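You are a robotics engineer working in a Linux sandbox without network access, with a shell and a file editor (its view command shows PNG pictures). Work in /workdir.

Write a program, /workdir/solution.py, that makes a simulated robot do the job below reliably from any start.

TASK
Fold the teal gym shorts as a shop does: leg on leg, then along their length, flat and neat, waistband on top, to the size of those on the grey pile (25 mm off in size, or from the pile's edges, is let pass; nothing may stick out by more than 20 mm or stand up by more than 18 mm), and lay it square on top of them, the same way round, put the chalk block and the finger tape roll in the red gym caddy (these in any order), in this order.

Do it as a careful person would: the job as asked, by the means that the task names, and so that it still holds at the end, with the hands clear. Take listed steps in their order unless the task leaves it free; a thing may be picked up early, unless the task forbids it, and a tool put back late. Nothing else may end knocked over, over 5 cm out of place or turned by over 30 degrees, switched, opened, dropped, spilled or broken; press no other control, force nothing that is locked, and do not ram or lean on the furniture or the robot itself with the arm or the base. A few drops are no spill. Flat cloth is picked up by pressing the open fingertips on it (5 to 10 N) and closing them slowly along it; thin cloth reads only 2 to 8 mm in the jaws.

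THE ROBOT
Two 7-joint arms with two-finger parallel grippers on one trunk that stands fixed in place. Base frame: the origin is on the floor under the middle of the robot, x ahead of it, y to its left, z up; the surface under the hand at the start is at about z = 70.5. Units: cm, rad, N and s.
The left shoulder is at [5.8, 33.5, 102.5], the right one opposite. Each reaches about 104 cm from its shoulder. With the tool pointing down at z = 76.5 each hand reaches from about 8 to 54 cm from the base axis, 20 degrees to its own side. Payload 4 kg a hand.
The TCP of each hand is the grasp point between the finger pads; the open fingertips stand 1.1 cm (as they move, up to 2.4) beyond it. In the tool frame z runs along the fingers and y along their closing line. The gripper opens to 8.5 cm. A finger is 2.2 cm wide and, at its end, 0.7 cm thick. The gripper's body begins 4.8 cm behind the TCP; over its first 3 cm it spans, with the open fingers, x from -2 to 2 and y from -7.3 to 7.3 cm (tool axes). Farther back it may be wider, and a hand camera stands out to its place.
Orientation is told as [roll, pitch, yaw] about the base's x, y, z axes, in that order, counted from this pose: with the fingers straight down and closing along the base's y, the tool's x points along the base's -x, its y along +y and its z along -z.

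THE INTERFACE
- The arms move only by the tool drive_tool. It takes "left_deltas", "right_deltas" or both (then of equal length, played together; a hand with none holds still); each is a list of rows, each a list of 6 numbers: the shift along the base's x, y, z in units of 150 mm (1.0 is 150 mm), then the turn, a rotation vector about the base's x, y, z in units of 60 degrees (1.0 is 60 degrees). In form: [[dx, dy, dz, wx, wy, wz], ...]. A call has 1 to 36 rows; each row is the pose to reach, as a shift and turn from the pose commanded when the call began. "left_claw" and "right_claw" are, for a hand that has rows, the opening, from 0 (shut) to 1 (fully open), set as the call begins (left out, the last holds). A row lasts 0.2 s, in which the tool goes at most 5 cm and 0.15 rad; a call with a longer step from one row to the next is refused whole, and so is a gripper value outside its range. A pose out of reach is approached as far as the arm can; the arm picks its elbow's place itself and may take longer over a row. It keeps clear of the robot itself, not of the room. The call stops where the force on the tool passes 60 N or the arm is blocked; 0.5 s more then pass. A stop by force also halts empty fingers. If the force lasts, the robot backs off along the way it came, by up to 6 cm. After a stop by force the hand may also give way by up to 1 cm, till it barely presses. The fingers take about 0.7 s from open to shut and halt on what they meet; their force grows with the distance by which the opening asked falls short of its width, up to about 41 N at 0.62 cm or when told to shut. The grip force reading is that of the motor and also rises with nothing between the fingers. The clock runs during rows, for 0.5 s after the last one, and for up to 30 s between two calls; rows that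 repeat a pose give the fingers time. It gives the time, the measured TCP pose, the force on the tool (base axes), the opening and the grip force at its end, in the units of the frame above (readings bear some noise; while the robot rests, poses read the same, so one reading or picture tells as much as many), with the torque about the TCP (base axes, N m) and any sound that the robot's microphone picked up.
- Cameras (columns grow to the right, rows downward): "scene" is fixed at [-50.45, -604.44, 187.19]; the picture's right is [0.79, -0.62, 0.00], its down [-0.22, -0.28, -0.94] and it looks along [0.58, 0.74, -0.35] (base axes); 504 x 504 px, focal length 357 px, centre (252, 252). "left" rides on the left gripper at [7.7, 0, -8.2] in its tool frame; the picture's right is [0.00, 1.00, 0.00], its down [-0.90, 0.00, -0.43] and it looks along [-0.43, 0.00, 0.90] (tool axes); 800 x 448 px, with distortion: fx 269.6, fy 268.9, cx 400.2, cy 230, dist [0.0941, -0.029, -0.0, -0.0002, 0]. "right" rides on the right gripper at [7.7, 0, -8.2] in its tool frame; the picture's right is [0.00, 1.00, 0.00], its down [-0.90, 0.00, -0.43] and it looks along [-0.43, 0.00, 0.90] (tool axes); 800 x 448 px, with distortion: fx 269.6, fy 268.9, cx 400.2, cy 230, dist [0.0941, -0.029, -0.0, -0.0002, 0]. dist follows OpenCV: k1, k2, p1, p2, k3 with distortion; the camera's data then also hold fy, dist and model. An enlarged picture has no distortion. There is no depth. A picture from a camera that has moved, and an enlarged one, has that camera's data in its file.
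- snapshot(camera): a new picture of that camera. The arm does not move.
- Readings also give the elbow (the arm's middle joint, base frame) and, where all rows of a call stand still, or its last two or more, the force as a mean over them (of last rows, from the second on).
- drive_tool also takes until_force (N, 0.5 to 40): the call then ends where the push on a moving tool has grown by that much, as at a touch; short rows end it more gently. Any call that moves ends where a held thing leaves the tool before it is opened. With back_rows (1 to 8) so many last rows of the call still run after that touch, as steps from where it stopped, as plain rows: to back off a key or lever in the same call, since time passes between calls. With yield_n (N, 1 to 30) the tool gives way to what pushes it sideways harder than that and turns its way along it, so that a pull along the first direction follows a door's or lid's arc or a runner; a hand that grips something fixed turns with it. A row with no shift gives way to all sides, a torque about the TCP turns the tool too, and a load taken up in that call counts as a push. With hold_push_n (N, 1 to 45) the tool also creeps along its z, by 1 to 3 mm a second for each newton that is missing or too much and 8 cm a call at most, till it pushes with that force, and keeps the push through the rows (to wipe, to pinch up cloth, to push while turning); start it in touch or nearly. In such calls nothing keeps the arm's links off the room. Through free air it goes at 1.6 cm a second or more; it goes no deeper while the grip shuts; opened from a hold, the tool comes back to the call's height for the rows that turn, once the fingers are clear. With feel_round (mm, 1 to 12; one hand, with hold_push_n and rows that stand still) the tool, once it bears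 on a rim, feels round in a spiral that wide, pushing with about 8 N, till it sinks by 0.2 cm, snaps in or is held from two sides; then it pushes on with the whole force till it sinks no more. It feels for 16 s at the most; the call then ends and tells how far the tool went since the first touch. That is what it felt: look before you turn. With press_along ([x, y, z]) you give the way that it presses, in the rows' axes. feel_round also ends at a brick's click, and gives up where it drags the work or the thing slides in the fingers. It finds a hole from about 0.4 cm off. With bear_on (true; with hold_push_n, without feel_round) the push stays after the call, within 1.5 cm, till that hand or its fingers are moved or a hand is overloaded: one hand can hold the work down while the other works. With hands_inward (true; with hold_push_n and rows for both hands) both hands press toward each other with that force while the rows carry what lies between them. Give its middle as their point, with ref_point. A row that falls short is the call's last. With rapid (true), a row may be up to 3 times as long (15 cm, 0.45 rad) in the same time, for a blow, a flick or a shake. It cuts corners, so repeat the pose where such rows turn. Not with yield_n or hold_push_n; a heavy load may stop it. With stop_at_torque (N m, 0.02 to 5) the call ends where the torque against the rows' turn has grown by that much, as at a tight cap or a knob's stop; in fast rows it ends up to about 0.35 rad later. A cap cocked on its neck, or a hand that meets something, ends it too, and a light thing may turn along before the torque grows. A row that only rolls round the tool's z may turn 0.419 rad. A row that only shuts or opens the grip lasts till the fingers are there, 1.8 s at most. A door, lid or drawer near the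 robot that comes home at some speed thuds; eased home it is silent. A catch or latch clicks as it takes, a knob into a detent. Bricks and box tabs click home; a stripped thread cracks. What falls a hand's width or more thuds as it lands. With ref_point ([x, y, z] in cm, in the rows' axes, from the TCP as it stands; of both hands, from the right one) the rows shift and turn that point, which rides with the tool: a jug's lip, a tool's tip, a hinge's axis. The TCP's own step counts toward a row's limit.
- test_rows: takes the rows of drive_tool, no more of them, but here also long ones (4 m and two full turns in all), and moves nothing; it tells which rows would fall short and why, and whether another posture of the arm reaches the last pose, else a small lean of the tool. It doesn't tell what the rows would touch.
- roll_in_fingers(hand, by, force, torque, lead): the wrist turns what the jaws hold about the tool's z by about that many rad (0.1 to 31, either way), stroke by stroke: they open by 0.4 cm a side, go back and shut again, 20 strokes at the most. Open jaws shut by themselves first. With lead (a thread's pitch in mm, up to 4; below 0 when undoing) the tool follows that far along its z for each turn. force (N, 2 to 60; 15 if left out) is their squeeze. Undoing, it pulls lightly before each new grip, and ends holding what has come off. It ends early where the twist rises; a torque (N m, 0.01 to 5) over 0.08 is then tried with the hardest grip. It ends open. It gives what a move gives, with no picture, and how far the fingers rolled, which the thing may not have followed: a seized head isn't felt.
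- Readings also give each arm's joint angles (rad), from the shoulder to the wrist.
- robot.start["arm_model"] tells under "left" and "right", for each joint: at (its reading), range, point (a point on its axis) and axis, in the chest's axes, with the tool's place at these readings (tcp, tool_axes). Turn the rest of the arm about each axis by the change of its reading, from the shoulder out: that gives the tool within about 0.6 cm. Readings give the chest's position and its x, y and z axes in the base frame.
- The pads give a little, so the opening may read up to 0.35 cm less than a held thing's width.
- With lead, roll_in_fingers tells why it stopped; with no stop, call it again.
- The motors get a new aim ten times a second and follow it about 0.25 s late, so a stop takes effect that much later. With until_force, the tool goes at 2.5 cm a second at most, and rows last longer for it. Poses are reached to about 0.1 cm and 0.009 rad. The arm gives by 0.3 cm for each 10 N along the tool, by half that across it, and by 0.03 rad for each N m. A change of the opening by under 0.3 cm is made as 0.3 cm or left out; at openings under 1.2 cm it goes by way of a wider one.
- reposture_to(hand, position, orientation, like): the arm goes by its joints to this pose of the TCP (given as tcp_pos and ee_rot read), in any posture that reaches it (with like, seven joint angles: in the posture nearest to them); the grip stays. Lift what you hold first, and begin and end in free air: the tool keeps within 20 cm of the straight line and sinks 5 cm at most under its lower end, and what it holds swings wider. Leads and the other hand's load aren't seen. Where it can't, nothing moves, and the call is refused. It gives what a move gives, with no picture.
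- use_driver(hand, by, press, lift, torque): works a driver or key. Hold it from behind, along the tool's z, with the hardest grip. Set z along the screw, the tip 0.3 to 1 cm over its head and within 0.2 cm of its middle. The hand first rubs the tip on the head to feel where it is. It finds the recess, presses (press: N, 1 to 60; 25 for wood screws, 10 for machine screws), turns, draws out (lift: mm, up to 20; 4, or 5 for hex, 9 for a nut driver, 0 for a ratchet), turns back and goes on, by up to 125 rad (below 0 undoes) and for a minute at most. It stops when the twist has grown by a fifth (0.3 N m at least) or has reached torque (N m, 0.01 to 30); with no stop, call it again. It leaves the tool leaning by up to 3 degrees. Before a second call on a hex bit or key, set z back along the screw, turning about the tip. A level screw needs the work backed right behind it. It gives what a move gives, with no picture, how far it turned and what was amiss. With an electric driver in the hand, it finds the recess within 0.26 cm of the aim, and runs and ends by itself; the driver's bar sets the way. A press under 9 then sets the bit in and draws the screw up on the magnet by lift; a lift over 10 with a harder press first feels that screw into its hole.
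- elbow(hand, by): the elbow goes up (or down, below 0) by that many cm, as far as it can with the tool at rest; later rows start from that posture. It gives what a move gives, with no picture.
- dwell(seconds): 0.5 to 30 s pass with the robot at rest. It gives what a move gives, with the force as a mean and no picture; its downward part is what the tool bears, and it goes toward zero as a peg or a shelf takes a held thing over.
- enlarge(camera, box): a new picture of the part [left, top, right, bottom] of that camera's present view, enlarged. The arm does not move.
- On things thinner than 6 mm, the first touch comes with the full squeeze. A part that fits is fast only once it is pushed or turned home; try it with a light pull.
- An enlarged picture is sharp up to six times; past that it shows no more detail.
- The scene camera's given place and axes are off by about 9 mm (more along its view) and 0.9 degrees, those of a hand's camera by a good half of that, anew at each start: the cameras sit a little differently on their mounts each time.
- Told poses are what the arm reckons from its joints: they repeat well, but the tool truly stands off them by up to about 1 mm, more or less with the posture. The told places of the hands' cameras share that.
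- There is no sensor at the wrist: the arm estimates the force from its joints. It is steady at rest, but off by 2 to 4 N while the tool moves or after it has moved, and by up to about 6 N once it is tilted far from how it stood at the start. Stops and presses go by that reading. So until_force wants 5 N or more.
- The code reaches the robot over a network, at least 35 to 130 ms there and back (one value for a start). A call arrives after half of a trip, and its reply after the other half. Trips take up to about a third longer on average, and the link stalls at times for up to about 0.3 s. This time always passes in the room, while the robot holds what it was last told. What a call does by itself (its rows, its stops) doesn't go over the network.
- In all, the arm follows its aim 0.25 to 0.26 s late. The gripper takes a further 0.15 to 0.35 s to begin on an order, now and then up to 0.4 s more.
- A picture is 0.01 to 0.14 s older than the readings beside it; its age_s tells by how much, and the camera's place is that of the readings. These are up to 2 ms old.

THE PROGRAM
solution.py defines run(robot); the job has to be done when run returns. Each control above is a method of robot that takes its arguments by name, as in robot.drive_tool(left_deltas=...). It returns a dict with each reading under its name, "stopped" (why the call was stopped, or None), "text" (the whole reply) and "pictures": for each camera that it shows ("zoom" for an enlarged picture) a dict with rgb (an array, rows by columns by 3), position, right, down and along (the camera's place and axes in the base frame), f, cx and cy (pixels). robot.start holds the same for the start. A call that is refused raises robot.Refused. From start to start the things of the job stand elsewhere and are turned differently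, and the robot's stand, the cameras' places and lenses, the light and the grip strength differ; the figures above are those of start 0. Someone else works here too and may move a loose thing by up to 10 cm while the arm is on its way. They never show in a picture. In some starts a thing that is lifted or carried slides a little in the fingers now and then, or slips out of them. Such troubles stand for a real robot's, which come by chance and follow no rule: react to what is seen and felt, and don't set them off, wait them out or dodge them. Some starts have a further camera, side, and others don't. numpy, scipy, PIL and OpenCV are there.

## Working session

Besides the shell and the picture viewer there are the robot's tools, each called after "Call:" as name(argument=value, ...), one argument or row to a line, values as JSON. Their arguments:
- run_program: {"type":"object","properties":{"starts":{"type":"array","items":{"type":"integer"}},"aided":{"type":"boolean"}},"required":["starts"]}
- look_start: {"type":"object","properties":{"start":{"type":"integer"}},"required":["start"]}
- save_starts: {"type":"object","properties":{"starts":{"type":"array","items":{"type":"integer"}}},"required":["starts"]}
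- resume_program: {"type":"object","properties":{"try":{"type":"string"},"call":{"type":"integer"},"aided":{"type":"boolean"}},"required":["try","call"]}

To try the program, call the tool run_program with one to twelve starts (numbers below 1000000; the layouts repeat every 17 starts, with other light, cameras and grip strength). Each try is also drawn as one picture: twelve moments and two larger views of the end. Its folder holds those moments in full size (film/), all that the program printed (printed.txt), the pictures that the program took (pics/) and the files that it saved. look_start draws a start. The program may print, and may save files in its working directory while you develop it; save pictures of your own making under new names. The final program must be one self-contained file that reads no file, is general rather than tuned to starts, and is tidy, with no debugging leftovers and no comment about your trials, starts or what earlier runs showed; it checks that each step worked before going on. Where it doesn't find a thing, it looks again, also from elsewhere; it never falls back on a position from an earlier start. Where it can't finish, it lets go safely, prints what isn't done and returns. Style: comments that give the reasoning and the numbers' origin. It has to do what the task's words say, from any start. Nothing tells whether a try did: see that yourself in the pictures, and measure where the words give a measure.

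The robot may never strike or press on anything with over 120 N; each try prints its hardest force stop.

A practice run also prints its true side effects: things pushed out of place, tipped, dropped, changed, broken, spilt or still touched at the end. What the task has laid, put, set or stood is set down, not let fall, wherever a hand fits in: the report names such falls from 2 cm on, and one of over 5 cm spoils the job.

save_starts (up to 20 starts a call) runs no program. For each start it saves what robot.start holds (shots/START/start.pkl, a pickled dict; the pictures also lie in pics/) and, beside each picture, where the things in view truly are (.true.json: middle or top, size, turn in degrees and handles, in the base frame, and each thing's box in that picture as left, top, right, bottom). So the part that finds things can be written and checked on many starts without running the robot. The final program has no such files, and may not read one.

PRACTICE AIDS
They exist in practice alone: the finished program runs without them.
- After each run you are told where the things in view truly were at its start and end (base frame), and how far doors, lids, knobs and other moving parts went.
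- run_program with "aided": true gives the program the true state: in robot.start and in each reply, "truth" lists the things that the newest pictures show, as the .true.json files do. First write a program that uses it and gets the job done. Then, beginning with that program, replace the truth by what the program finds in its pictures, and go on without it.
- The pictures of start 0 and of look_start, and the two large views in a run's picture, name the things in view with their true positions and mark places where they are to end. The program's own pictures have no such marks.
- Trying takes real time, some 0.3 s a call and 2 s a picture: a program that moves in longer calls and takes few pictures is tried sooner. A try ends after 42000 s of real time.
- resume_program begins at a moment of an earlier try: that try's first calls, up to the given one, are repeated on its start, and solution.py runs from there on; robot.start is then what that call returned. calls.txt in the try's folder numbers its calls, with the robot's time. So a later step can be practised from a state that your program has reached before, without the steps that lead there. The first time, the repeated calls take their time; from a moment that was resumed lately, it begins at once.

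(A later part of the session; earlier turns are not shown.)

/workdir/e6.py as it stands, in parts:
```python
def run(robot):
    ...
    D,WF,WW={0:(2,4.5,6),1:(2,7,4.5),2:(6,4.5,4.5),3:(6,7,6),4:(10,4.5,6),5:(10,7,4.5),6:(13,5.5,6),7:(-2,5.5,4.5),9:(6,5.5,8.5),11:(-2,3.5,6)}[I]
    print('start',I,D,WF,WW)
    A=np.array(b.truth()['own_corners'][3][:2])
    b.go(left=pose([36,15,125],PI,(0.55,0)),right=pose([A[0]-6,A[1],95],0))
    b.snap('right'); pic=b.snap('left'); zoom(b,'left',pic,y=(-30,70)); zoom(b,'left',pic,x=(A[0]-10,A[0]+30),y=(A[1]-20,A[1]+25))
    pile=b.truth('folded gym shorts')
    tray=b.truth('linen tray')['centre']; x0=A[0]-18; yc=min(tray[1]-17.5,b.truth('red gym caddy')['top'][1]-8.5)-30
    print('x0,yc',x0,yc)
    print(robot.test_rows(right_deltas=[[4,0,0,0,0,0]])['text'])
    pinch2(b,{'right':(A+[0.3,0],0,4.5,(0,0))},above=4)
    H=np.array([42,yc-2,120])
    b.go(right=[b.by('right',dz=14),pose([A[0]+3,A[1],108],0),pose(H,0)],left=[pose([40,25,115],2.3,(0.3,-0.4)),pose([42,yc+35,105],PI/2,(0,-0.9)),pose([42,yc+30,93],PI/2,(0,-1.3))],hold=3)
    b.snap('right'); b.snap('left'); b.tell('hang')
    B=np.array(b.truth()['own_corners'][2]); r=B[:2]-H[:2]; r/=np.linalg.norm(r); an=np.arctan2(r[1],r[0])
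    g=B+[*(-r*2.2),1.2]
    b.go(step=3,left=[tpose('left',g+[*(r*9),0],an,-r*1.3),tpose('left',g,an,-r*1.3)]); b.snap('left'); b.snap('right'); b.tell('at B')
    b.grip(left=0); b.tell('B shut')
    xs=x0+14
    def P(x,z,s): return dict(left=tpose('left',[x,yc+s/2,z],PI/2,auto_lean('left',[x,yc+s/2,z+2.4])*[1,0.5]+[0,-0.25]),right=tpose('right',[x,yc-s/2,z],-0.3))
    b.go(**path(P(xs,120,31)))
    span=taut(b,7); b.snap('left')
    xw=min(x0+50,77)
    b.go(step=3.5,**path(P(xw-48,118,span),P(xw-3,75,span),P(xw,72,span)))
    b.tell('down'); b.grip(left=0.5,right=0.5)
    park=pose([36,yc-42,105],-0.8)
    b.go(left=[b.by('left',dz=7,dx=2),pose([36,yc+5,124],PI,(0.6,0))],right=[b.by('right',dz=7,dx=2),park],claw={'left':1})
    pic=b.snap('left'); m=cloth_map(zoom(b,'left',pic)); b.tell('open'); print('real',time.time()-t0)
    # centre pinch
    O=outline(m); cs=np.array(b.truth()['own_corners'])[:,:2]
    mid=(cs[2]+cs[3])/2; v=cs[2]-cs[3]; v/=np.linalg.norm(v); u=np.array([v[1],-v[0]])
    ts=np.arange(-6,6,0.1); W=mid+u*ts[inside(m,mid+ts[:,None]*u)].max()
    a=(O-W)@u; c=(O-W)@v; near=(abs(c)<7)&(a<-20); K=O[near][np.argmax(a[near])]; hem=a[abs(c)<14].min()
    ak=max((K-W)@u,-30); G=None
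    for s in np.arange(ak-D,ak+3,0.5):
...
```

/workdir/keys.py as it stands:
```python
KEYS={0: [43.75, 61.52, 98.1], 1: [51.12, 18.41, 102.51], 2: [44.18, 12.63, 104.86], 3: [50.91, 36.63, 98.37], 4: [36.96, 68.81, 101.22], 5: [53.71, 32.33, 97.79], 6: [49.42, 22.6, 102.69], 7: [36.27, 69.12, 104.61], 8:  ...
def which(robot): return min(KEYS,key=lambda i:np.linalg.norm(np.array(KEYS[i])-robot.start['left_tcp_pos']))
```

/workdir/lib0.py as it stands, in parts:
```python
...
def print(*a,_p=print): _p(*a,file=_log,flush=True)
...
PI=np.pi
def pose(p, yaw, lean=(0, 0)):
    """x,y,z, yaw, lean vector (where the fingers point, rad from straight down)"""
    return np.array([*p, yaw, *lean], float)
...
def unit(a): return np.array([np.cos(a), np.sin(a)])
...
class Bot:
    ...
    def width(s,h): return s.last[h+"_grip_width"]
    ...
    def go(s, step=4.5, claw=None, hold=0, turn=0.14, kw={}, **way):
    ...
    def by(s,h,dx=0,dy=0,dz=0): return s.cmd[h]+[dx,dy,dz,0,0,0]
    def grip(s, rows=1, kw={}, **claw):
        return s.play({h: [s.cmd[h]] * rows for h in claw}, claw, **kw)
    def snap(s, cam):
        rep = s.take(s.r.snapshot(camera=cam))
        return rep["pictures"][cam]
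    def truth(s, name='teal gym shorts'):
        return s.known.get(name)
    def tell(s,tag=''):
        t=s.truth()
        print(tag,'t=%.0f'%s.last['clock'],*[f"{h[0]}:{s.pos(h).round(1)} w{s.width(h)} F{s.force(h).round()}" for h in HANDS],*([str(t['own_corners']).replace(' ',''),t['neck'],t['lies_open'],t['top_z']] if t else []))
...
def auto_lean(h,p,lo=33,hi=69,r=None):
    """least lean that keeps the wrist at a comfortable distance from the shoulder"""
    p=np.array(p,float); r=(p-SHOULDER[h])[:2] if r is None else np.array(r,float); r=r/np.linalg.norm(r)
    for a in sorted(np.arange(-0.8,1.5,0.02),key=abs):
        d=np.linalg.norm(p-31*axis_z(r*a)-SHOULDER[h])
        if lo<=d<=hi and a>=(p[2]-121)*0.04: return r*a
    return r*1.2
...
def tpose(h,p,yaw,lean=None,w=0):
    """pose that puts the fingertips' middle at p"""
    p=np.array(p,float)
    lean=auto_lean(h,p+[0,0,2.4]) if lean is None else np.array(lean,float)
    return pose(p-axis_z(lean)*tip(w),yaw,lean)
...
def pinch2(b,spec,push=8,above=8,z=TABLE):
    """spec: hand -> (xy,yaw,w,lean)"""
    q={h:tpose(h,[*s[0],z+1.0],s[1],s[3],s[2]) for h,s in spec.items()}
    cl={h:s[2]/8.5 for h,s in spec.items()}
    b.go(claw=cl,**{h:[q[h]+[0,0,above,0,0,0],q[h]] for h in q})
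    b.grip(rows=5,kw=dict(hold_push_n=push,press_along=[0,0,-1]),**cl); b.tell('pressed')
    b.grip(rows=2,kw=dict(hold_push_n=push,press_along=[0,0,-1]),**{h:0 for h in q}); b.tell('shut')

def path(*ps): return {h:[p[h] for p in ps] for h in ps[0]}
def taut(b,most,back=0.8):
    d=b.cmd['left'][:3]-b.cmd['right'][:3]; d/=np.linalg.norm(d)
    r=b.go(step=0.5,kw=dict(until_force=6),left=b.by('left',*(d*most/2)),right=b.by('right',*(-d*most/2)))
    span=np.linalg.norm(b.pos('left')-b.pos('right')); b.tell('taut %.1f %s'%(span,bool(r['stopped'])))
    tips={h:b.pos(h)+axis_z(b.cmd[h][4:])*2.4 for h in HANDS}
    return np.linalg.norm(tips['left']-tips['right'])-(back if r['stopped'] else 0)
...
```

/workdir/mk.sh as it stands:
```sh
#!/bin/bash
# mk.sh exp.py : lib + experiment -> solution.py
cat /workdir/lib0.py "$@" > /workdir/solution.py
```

View /workdir/tmp/m.png

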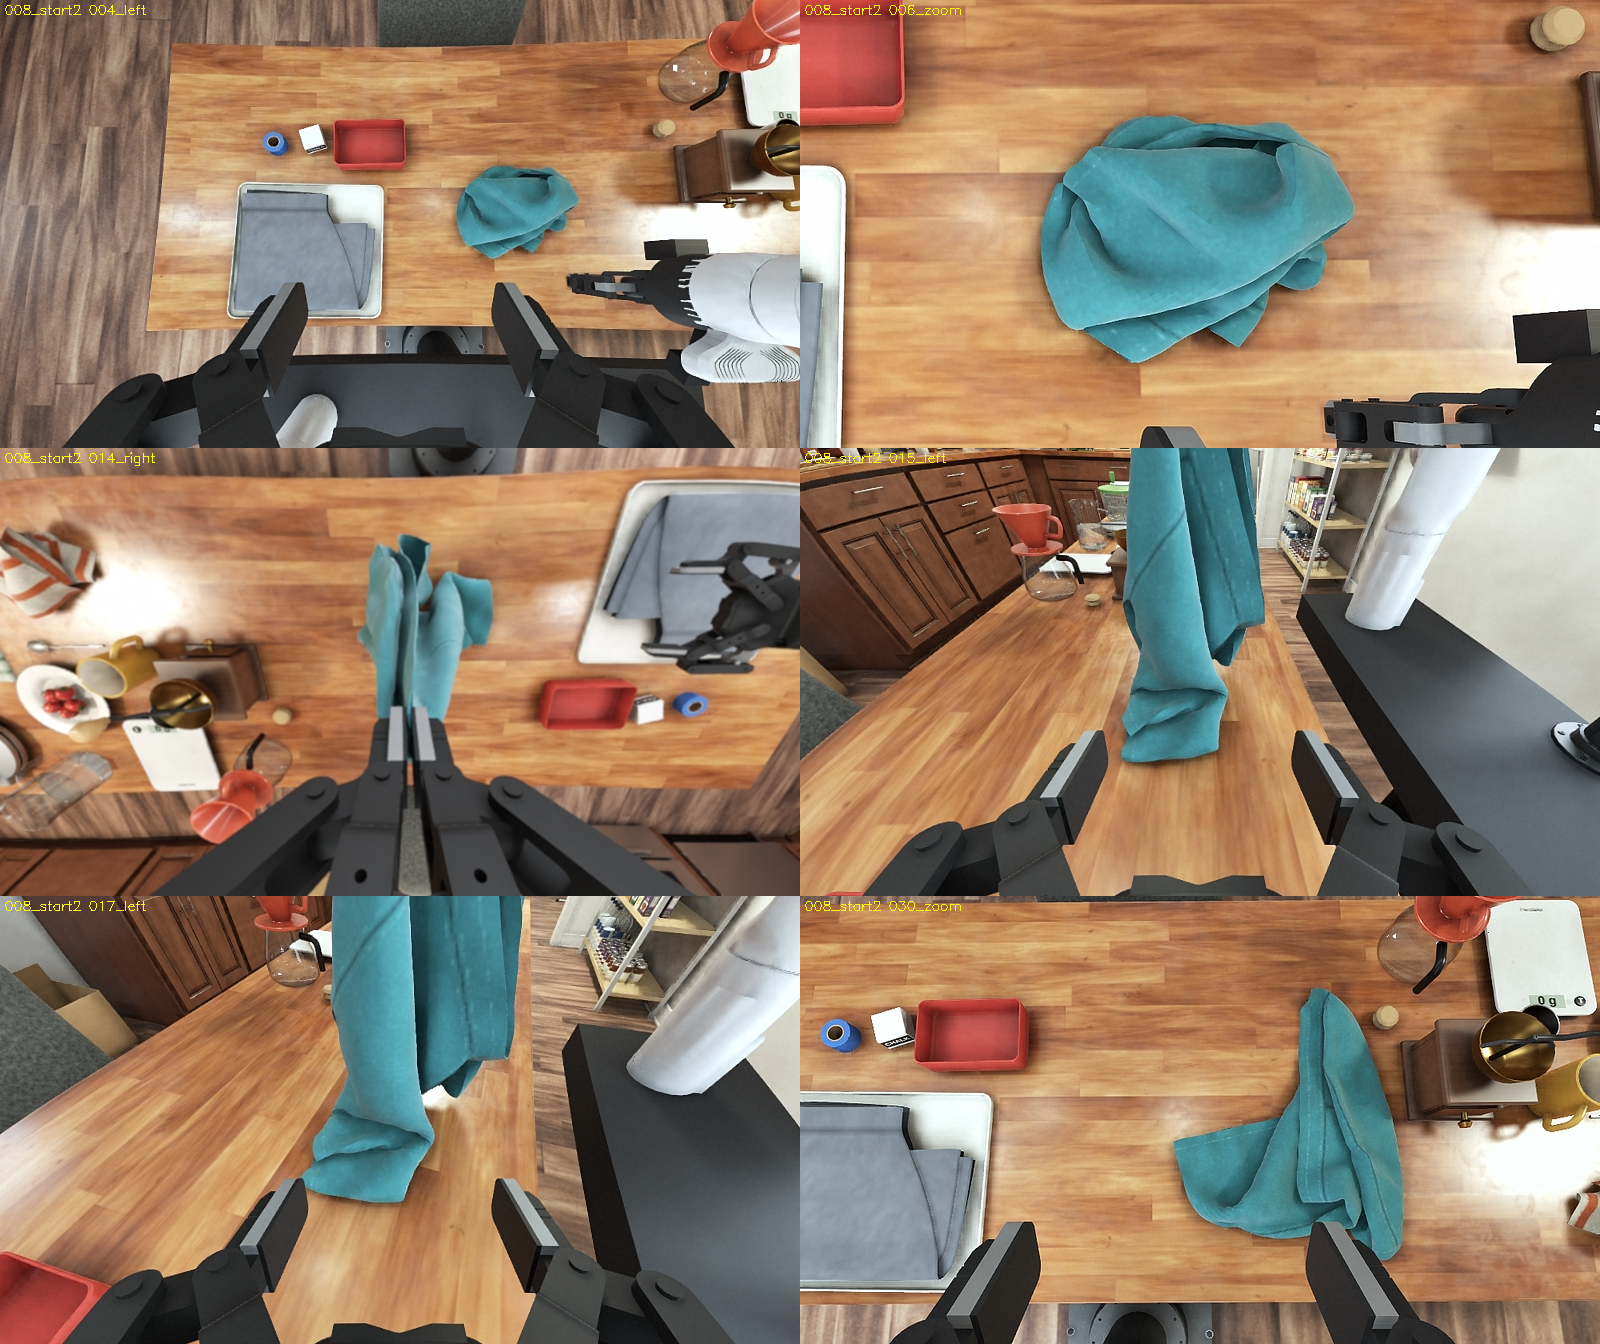

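```bash
cd /workdir && cat e2.py; cat e5.py | head -50; for r in 003_start2 004_start2 006_start2 006_start3 006_start7 007_start2 007_start3 007_start7; do echo == $r; head -c 1500 runs/$r/printed.txt | cut -c1-260 | head -8; done
```

```text
def run(robot):
    b=Bot(robot)
    print(b.cmd)
    T=b.truth(); c=np.array(T['own_corners'][3])
    # left as a side viewer, right takes the corner
    g=c+[0.5,-0.3,0]
    b.go(right=[pose([g[0],g[1],95],-0.3),pose([g[0]-3,g[1],88],0)], left=[pose([40,30,100],1.0),pose([35,20,95],1.57)],claw={'right':0.5})
    b.snap('right')
    b.go(right=[pose([g[0]-3,g[1],80],0),pose([g[0]-1,g[1],73.5],0)]); b.snap('right'); b.tell('above')
    b.go(right=b.by('right',dz=-3),step=0.5,kw=dict(until_force=6)); b.tell('touch')
    print(b.grip(rows=6,right=0,kw=dict(hold_push_n=7))['text']); b.tell('shut'); b.snap('right')
    b.go(right=b.by('right',dz=15),left=pose([35,25,95],4.0,(0.3,-0.5))); b.tell('up'); b.snap('right'); b.snap('left')
    b.go(right=pose([45,-15,135],0,(1.0,0)),left=pose([42,25,100],4.71,(0,-1.1))); b.snap('left');b.tell('up')
    print(b.last['text'])
def run(robot):
    t0=time.time()
    b=Bot(robot)
    A=np.array(b.truth()['own_corners'][3][:2])
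    b.go(left=pose([36,25,125],PI,(0.55,0)),right=pose([A[0]-1,A[1],88],0))
    pic=b.snap('left'); zoom(b,'left',pic,y=(-30,70))
    pile=b.truth('folded gym shorts')
    tray=b.truth('linen tray')['centre']; x0=A[0]-18; yc=min(tray[1]-17.5,b.truth('red gym caddy')['top'][1]-8.5)-30
    print('x0,yc',x0,yc)
    pinch2(b,{'right':(A+[0.3,0],0,4.5,(0,0))},above=4)
    b.go(right=[b.by('right',dz=12),tpose('right',[x0+45,yc-6,137],0)],hold=2); b.snap('left'); b.tell('hang')
    b.go(right=[tpose('right',[x0+45,yc-6,128],0),tpose('right',[x0+8,yc-10,84],0)],left=[pose([36,15,125],PI,(0.55,0))]*2)
    pic=b.snap('left'); zoom(b,'left',pic); b.tell('laid')
    B=np.array(b.truth()['own_corners'][2][:2]); N=np.array(b.truth()['centre'][:2])
    d=np.array([0.3,-1.0]); d/=np.linalg.norm(d)
    yawB=PI+np.arctan2(d[1],d[0])
    pinch2(b,{'left':(B+d*1.0,yawB,5.5,(0,0))}); b.snap('left')
    xs=x0+12
    b.go(left=[b.by('left',dz=12),tpose('left',[xs+6,yc+13,122],PI),tpose('left',[xs,yc+17.5,121],PI)],
         right=[b.by('right',dz=12),tpose('right',[xs+6,yc-13,122],0),tpose('right',[xs,yc-17.5,121],0)],hold=2)
    b.snap('left'); b.tell('both')
    b.go(step=3.5,left=[tpose('left',[x0+4,yc+17.5,119],PI),tpose('left',[x0+50,yc+17.5,75],PI),tpose('left',[x0+53,yc+17.5,72],PI)],
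         right=[tpose('right',[x0+4,yc-17.5,119],0),tpose('right',[x0+50,yc-17.5,75],0),tpose('right',[x0+53,yc-17.5,72],0)])
    b.tell('down'); b.grip(rows=3,left=0.5,right=0.5)
    b.go(left=[b.by('left',dz=8),pose([36,yc+5,125],PI,(0.55,0))],right=[b.by('right',dz=8),pose([55,yc-45,112],0)],claw={'left':1})
    pic=b.snap('left'); m=cloth_map(zoom(b,'left',pic)); b.tell('open'); print('real',time.time()-t0)
    # centre pinch
    O=outline(m); cs=np.array(b.truth()['own_corners'])[:,:2]
    mid=(cs[2]+cs[3])/2; v=cs[2]-cs[3]; v/=np.linalg.norm(v); u=np.array([v[1],-v[0]])
    ts=np.arange(-6,6,0.1); W=mid+u*ts[inside(m,mid+ts[:,None]*u)].max()
    a=(O-W)@u; c=(O-W)@v; near=(abs(c)<7)&(a<-20); K=O[near][np.argmax(a[near])]; hem=a[abs(c)<14].min()
    G=None
    for s in np.arange(hem+5,(K-W)@u,0.5):
        ts=np.arange(-9,9,0.1); out=ts[~inside(m,W+u*s+ts[:,None]*v)]
        if len(out)<45: G=W+u*s+v*(out.mean() if len(out) else (K-W)@v); print('gap',len(out)/10); break
    if G is None: G=W+u*(hem+5)+v*((K-W)@v)
    print('W',W,'K',K,'hem',hem,'G',G)
    Wp=W-u*2; ang=np.arctan2(u[1],u[0]); span=np.linalg.norm(Wp-G)
    b.go(left=pose([G[0],G[1]+12,95],PI),right=pose([Wp[0]-4,Wp[1]-10,92],0,(0.2,0)))
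    pinch2(b,{'left':(G,PI+ang,8.5,(0,0)),'right':(Wp,min(ang,0.1),6,(0.25,0))}); b.snap('left'); b.snap('right')
    xl=x0+10; ye=yc+12
    P=lambda y,z:dict(left=tpose('left',[xl,y,z],PI),right=tpose('right',[xl+span,y,z],0))
    def path(*ps): return {h:[p[h] for p in ps] for h in HANDS}
    b.go(step=3.5,**path({h:b.by(h,dz=10) for h in HANDS},P(ye-20,101),P(ye-32,100)),hold=2); b.snap('left'); b.snap('right'); b.tell('half hang')
    b.go(step=3,**path(P(ye-30,96),P(ye-3,73.5),P(ye,72))); b.snap('left'); b.snap('right'); b.tell('half down')
    b.grip(rows=3,left=0.5,right=0.5)
    b.go(left=[b.by('left',dz=8),pose([36,yc+5,125],PI,(0.55,0))],right=[b.by('right',dz=8),pose([55,yc-45,112],0)],claw={'left':1})
    pic=b.snap('left'); m=cloth_map(zoom(b,'left',pic)); b.tell('half'); print('real',time.time()-t0)
    # fold line pinch
    O=outline(m); xf=np.percentile(O[:,0],96)-28.5
== 003_start2
{'left': array([ 44.18,  12.63, 104.86,   0.  ,   0.  ,   0.  ]), 'right': array([ 4.84200000e+01, -2.47900000e+01,  1.00370000e+02,  1.99800000e-03,
        2.00399333e-03, -1.99599734e-03])}
above t=5 l:[35. 20. 95.] w8.53 F[2.9 2.3 3.1] r:[ 41.  -15.5  73.5] w4.25 F[-0.7  0.8  1.2]
     [[55.4, -13.4, 70.6], [54.9, -1.6, 70.6], [43.8, -0.4, 71.0], [41.5, -15.2, 70.7]] [48.4, -4.6, 70.6] 0.18 82.7
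STOPPED stopped in row 3 (right hand): the force on the tool changed by as much as was asked; the commanded pose now lies on the row's line, as far along as the tool got
touch t=6 l:[35. 20. 95.] w8.53 F[3.  2.4 3.2] r:[ 41.  -15.5  72.8] w4.25 F[ 0.8 -0.2  1.2]
     [[55.4, -13.4, 70.6], [54.9, -1.6, 70.6], [43.8, -0.4, 71.0], [41.5, -15.2, 70.6]] [48.4, -4.6, 70.6] 0.18 82.7
clock: 8.6
== 004_start2
 t=17 l:[ 41.9  25.  100. ] w8.53 F[ 2.3  1.8 -0.1] r:[ 44.9 -15.  134.9] w0.2 F[ 3.1  3.7 -2.9]
     [[40.9, -17.3, 91.1], [55.6, -10.6, 72.4], [47.7, -4.6, 102.9], [47.4, -15.0, 134.2]] [44.0, -8.8, 117.0] 0.13 136.0
 t=18 l:[ 47.7   7.3 106.9] w6.83 F[1.4 3.4 0.5] r:[ 44.9 -15.  134.8] w0.2 F[ 2.9  1.7 -2. ]
     [[40.0, -16.1, 91.3], [53.2, -7.7, 72.5], [48.2, -4.2, 103.2], [47.4, -15.0, 134.2]] [44.3, -8.3, 117.2] 0.12 136.0
 t=20 l:[ 48.2  -3.9 104.6] w6.83 F[1.3 3.8 0. ] r:[ 44.9 -15.  134.8] w0.2 F[ 3.   0.6 -2.4]
     [[40.3, -18.0, 91.2], [52.6, -8.7, 72.3], [47.4, -5.0, 102.9], [47.4, -15.1, 134.2]] [44.1, -9.0, 116.9] 0.13 136.0
 t=23 l:[ 48.3  -3.9 104.7] w0.2 F[1.5 3.2 0.2] r:[ 44.9 -15.  134.8] w0.2 F[ 3.   0.7 -2.4]
     [[40.3, -16.6, 91.2], [53.7, -8.2, 72.4], [48.3, -4.5, 103.0], [47.4, -15.0, 134.2]] [44.2, -8.5, 117.1] 0.13 136.0
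== 006_start2
{'left': array([ 44.18,  12.63, 104.86,   0.  ,   0.  ,   0.  ]), 'right': array([ 4.84200000e+01, -2.47900000e+01,  1.00370000e+02,  1.99800000e-03,
        2.00399333e-03, -1.99599734e-03])}
Traceback (most recent call last):
  File "solution.py", line 159, in run
== 006_start3
{'left': array([5.09100000e+01, 3.66300000e+01, 9.83700000e+01, 6.28318531e+00,
       0.00000000e+00, 2.00000000e-03]), 'right': array([ 3.75700000e+01, -1.94000000e+00,  1.03160000e+02,  2.00200000e-03,
        1.99599333e-03,  2.00399733e-03])}
Traceback (most recent call last):
== 006_start7
{'left': array([3.62700000e+01, 6.91200000e+01, 1.04610000e+02, 6.27918531e+00,
       3.99998933e-06, 9.99992000e-04]), 'right': array([ 5.1640e+01, -1.7080e+01,  1.0013e+02, -2.0000e-03,  0.0000e+00,
        0.0000e+00])}
Traceback (most recent call last):
== 007_start2
x0,yc 23.5 -16.1
pressed t=9 l:[ 36.  25. 125.] w8.53 F[1. 2. 1.] r:[ 41.9 -15.2  73.1] w4.52 F[ 1. -1.  5.] [[55.4,-13.4,70.6],[54.8,-1.5,70.6],[43.6,-0.4,71.0],[41.6,-15.2,70.6]] [48.4, -4.6, 70.6] 0.17 82.4
shut t=13 l:[ 36.  25. 125.] w8.53 F[1. 1. 1.] r:[ 41.9 -15.2  73.4] w0.27 F[2. 0. 9.] [[55.4,-13.4,70.6],[53.1,-0.9,70.6],[41.4,-2.3,71.0],[41.6,-14.8,70.6]] [47.1, -5.4, 70.6] 0.18 82.4
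hang t=17 l:[ 36.  25. 125.] w8.53 F[1. 2. 0.] r:[ 66.5 -22.5 138.1] w0.24 F[ 2. -0. -4.] [[60.2,-21.0,93.5],[77.5,-16.0,74.2],[67.4,-12.3,104.6],[67.4,-21.2,134.5]] [66.0, -15.6, 116.7] 0.14 138.0
laid t=21 l:[ 36.  15. 125.] w8.53 F[-1.  2.  4.] r:[ 31.6 -26.   86. ] w0.24 F[-0. -1.  2.] [[51.8,-24.8,70.6],[77.8,-15.4,70.7],[48.4,-13.7,70.6],[30.1,-26.2,82.1]] [39.8, -24.4, 71.4] 0.29 84.9
pressed t=27 l:[ 48.7 -14.7  72.7] w5.58 F[2. 0. 8.] r:[ 31.6 -26.   86. ] w0.24 F[ 2. -1.  0.] [[51.8,-24.8,70.6],[77.8,-15.4,70.7],[48.4,-13.7,70.6],[30.2,-26.2,82.1]] [39.8, -24.4, 71.4] 0.29 84.9
shut t=30 l:[ 48.7 -14.8  73.2] w0.41 F[-0. -1.  9.] r:[ 31.6 -26.   86. ] w0.24 F[ 2. -1.  0.] [[51.8,-24.8,70.6],[77.8,-15.4,70.7],[48.5,-13.9,71.1],[30.2,-25.9,82.1]] [40.6, -22.6, 71.2] 0.28 84.9
short left [ 35.13   0.32 123.15   3.12  -0.01  -0.04] [ 35.5    1.4  123.4    3.14   0.    -0.  ] [0.354, 0.473, -1.028, 0.822, 0.421, 1.986, -1.119]
== 007_start3
x0,yc 18.5 -2.0
pressed t=9 l:[ 36.  25. 125.] w8.53 F[ 2. -0. -0.] r:[36.9 -0.2 73.1] w4.55 F[-1. -1.  7.] [[50.4,1.6,70.6],[49.8,13.5,70.6],[38.5,14.6,71.0],[36.6,-0.2,70.6]] [43.4, 10.4, 70.6] 0.17 82.4
shut t=15 l:[ 36.  25. 125.] w8.53 F[ 2. -0. -0.] r:[37.  -0.  73.3] w0.41 F[ 0. -0.  8.] [[50.4,1.6,70.6],[48.5,14.0,70.6],[36.8,13.1,71.0],[36.6,0.4,70.6]] [42.5, 9.8, 70.6] 0.17 82.4
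hang t=19 l:[ 36.  25. 125.] w8.53 F[ 1. -1. -1.] r:[ 61.7  -8.9 138.1] w0.32 F[ 1. -2. -3.] [[54.2,-8.9,93.6],[69.7,0.3,73.9],[59.9,0.7,104.4],[61.8,-6.8,135.2]] [58.8, -2.3, 116.6] 0.13 137.9
laid t=23 l:[ 36.  15. 125.] w8.53 F[ 1. -1. -1.] r:[ 26.3 -12.2  86. ] w0.32 F[ 1.  0. -1.] [[48.6,-10.8,70.7],[67.6,1.5,70.7],[45.3,1.5,70.8],[24.4,-11.7,81.9]] [31.9, -11.6, 70.7] 0.33 84.7
pressed t=29 l:[45.6  0.6 72.8] w5.57 F[0. 2. 7.] r:[ 26.3 -12.2  86. ] w0.32 F[ 0. -0. -2.] [[48.6,-10.8,70.7],[67.6,1.5,70.7],[45.4,1.5,70.7],[24.4,-11.7,82.0]] [31.9, -11.6, 70.6] 0.34 84.7
shut t=32 l:[45.8  0.4 73.2] w0.32 F[1. 0. 9.] r:[ 26.3 -12.2  86. ] w0.32 F[ 0.  0. -2.] [[48.6,-10.8,70.7],[67.6,1.5,70.7],[45.7,0.8,71.5],[24.6,-11.3,82.0]] [32.1, -10.7, 70.6] 0.33 84.7
short left [ 30.08  14.21 123.04   3.11  -0.01  -0.04] [ 30.5   15.5  123.4    3.14   0.    -0.  ] [0.829, -0.005, 0.204, 1.272, -0.037, 1.859, -0.606]
== 007_start7
x0,yc 28.200000000000003 -6.800000000000001
pressed t=9 l:[ 36.  25. 125.] w8.51 F[ 1. -1. -0.] r:[46.6  1.5 73. ] w4.55 F[1. 0. 7.] [[60.0,3.5,70.6],[59.2,15.4,70.6],[48.0,16.3,70.9],[46.2,1.4,70.6]] [52.9, 12.2, 70.6] 0.17 82.4
shut t=12 l:[ 36.  25. 125.] w8.51 F[ 1. -2. -0.] r:[46.7  1.5 73.4] w0.28 F[ 1. -1.  8.] [[60.0,3.5,70.6],[57.7,15.9,70.6],[46.0,14.5,71.0],[46.3,2.0,70.6]] [51.8, 11.5, 70.6] 0.17 82.4
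hang t=17 l:[ 36.  25. 125.] w8.51 F[ 1. -3.  0.] r:[ 71.  -13.5 137.7] w0.28 F[-1.  1. -1.] [[66.2,-9.2,93.4],[82.5,-8.0,74.0],[76.5,-2.2,104.8],[72.1,-11.5,134.8]] [72.0, -4.5, 117.0] 0.13 137.9
laid t=21 l:[ 36.  15. 125.] w8.51 F[ 0. -3.  0.] r:[ 35.9 -16.9  85.9] w0.28 F[ 0.  1. -0.] [[56.5,-15.1,70.6],[81.3,-6.2,70.7],[53.0,-4.7,70.7],[34.4,-16.5,81.8]] [43.5, -21.0, 71.5] 0.29 84.7
pressed t=27 l:[53.3 -5.7 72.7] w5.59 F[-0.  2.  8.] r:[ 35.9 -16.9  85.9] w0.28 F[ 1.  1. -0.] [[56.5,-15.1,70.6],[81.3,-6.2,70.7],[53.0,-4.7,70.6],[34.4,-16.5,81.9]] [43.5, -21.0, 71.5] 0.29 84.7
shut t=29 l:[53.3 -6.  73.1] w0.53 F[ 1. -3. 10.] r:[ 35.9 -16.9  85.9] w0.28 F[ 1.  1. -0.] [[56.5,-15.1,70.6],[81.3,-6.2,70.7],[53.2,-5.2,71.5],[34.4,-16.4,81.9]] [43.3, -19.4, 71.1] 0.29 84.7
short right [ 39.82 -23.16 122.98   0.03  -0.     0.03] [ 40.2 -24.3 123.4   0.    0.    0. ] [-0.421, 0.206, -0.916, 1.115, 0.145, 1.885, 2.731]
```

```bash
cd /workdir && python - <<'E'
s=open('e6.py').read()
a=s.index("    print(robot.test_rows"); b=s.index("    xw=min(x0+50,77)")
new='''    pinch2(b,{'right':(A+[0.3,0],0,4.5,(0,0))},above=4)
    YW,LN,Z={0:(-PI/2,(0,0),121),1:(-PI/2,(0,.45),131),2:(-2.0,(0,0),121),3:(-PI/2,(.3,.35),131)}[[0,1,2,3,4,5,6,7,9,11].index(I)%4]
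    print('hang variant',YW,LN,Z)
    H=np.array([44,yc+2,Z])
    b.go(right=[b.by('right',dz=14),pose([A[0]+3,A[1],108],-0.5),pose(H,YW,LN)],left=[pose([40,25,115],2.3,(0.3,-0.4)),pose([42,yc+35,110],PI/2,(0,-0.9)),pose([30,yc+32,Z-26],PI/2+0.5,(0.5,-1.0))],hold=3)
    b.snap('right'); b.snap('left'); b.tell('hang')
    B=np.array(b.truth()['own_corners'][2]); r=B[:2]-H[:2]; an=np.clip(np.arctan2(r[1],r[0])%(2*PI),1.0,2.1); r=unit(an)
    g=B+[*(-r*2.2),0.8]
    b.go(step=3,left=tpose('left',g+[*(r*9),3],an,-r*1.1)); b.snap('left'); b.snap('right'); b.tell('near B')
    B=np.array(b.truth()['own_corners'][2]); g=B+[*(-r*2.6),0.3]
    b.go(step=3,left=tpose('left',g,an,-r*1.1)); b.snap('left'); b.tell('at B')
    b.grip(left=0); b.tell('B shut')
    if b.width('left')<0.05: return
    xs=x0+14; TW=0.8 if I in (1,3,4,6,9) else 0
    def P(x,z,s,tw=0): return dict(left=tpose('left',[x,yc+s/2,z],PI/2+tw,auto_lean('left',[x,yc+s/2,z+2.4])*[1,0.5]+[0,-0.25]),right=tpose('right',[x,yc-s/2,z],-PI/2-tw if x<xs+1 else -PI/2-tw,auto_lean('right',[x,yc-s/2,z+2.4])+[0,0.15]))
    b.go(**path(P(xs,120,31)))
    span=taut(b,7); b.snap('left')
'''
s=s[:a]+new+s[b:]
s=s.replace("P(xw-48,118,span),P(xw-3,75,span),P(xw,72,span)","P(xw-48,118,span),P(xw-3,75,span,-TW),P(xw,72,span,-TW)")
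s=s.replace("b.go(left=[b.by('left',dz=7,dx=2),pose","b.go(left=[b.by('left',dz=7,dx=2),pose")
open('e7.py','w').write(s)
E
./mk.sh keys.py e7.py; cat fake.py | head -60; python fake.py 2 runs/007_start2/pics/$(ls runs/007_start2/pics | grep zoom.png | sed -n 3p) | tail -20
```

```text
import pickle,json,glob,sys,numpy as np,runpy
from scipy.spatial.transform import Rotation as Rot
from vt import load
class Fake:
    class Refused(Exception): pass
    def __init__(s,i,pic):
        s.start=pickle.load(open(f'shots/{i}/start.pkl','rb')); s.pic=load(pic)
        s.start['truth']=[t for f in glob.glob(f'shots/{i}/pics/*.true.json') for t in json.load(open(f))['things']]
        s.st={k:v for k,v in s.start.items() if k not in('pictures','truth')}
    def drive_tool(s,**k):
        n=0
        for h in('left','right'):
            D=k.get(h+'_deltas')
            if D is None: continue
            D=np.array(D); n=len(D); assert 1<=n<=36
            P=np.vstack([np.zeros(3),D[:,:3]*15]); R=Rot.from_rotvec(np.vstack([np.zeros(3),D[:,3:]*np.pi/3]))
            m=3 if k.get('rapid') else 1
            assert np.linalg.norm(np.diff(P,axis=0),axis=1).max()<=5*m
            assert (R[1:]*R[:-1].inv()).magnitude().max()<=0.15*m
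            p0=np.array(s.st[h+'_tcp_pos']); r0=Rot.from_euler('xyz',s.st[h+'_ee_rot'])
            W=p0+P+31*(R*r0).apply([0,0,1]); d=np.linalg.norm(W-[5.8,33.5*(1 if h=='left' else -1),102.5],axis=1)
            if d.max()>72 or d.min()<27: print('!! reach',h,d.min().round(),d.max().round(),p0+P[np.argmax(abs(d-50))])
            s.st[h+'_tcp_pos']=list(p0+P[-1]); s.st[h+'_ee_rot']=list((R[-1]*r0).as_euler('xyz'))
            if h+'_claw' in k: assert 0<=k[h+'_claw']<=1; s.st[h+'_grip_width']=max(0.3,8.5*k[h+'_claw'])
        s.st['clock']+=0.2*n+0.6
        return {**s.st,'pictures':{}}
    def snapshot(s,camera): return {'stopped':None,'text':'','pictures':{camera:s.pic}}
    def enlarge(s,camera,box): return {'stopped':None,'text':'','pictures':{'zoom':s.pic}}
    def test_rows(s,**k): return {"text":""}
    def dwell(s,seconds): s.st['clock']+=seconds; return {**s.st,'pictures':{}}
if __name__=='__main__':
    f=Fake(int(sys.argv[1]),sys.argv[2])
    for t in f.start['truth']:
        if t['name'].startswith('teal') and len(sys.argv)>3: t['own_corners']=[[40.,-26,70],[40,17,70],[83,9,90],[83,-21,70]]
    runpy.run_path('solution.py')['run'](f)
!! reach left 15.0 54.0 [30.  15.9 95. ]
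!! reach left 15.0 40.0 [30.  15.9 95. ]Traceback (most recent call last):
  File "/workdir/fake.py", line 35, in <module>
    runpy.run_path('solution.py')['run'](f)
    ~~~~~~~~~~~~~~~~~~~~~~~~~~~~~~~~~~~~^^^
  File "solution.py", line 207, in run
    a=(O-W)@u; c=(O-W)@v; near=(abs(c)<7)&(a<-20); K=O[near][np.argmax(a[near])]; hem=a[abs(c)<14].min()
                                                             ~~~~~~~~~^^^^^^^^^
    return _wrapfunc(a, 'argmax', axis=axis, out=out, **kwds)
    return bound(*args, **kwds)
ValueError: attempt to get argmax of an empty sequence
```

```bash
cd /workdir && sed -i 's/pose(\[30,yc+32,Z-26\],PI\/2+0.5,(0.5,-1.0))/pose([62,yc+28,Z-26],PI\/2-0.4,(-0.3,-1.0))/' e7.py && ./mk.sh keys.py e7.py; for s in 2 3 0; do python fake.py $s runs/007_start2/pics/$(ls runs/007_start2/pics | grep zoom.png | sed -n 3p) x 2>&1| tail -8; done
```

```text
!! reach left 92.0 97.0 [87.83 16.52 94.89]
!! reach left 92.0 92.0 [82.75  8.61 91.39]
!! reach left 66.0 92.0 [82.75  8.61 91.39]
!! reach right 68.0 76.0 [109.77 -24.3  101.87]
!! reach right 76.0 79.0 [112.76 -34.24 100.87]
!! reach right 75.0 81.0 [109.84  -4.7   72.67]
!! reach right 81.0 81.0 [109.84  -4.7   72.67]
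!! reach right 49.0 81.0 [109.84  -4.7   72.67]
!! reach left 92.0 97.0 [87.83 16.52 94.89]
!! reach left 92.0 92.0 [82.75  8.61 91.39]
!! reach left 65.0 92.0 [82.75  8.61 91.39]
!! reach right 68.0 78.0 [109.82 -10.48 101.87]
!! reach right 77.0 79.0 [112.78 -20.43 100.83]
!! reach right 76.0 86.0 [109.93   9.15  72.67]
!! reach right 86.0 86.0 [109.93   9.15  72.67]
!! reach right 46.0 86.0 [109.93   9.15  72.67]
!! reach left 65.0 78.0 [ 83.93 -38.48 100.87]
!! reach right 68.0 76.0 [109.77 -39.86 100.87]
!! reach left 76.0 78.0 [ 83.93 -38.48 100.87]
!! reach right 76.0 79.0 [112.76 -40.02 100.87]
!! reach left 67.0 76.0 [ 80.93 -38.32 100.87]
!! reach right 75.0 80.0 [109.82 -10.48  72.67]
!! reach right 80.0 80.0 [109.82 -10.48  72.67]
!! reach right 51.0 80.0 [109.82 -10.48  72.67]
```

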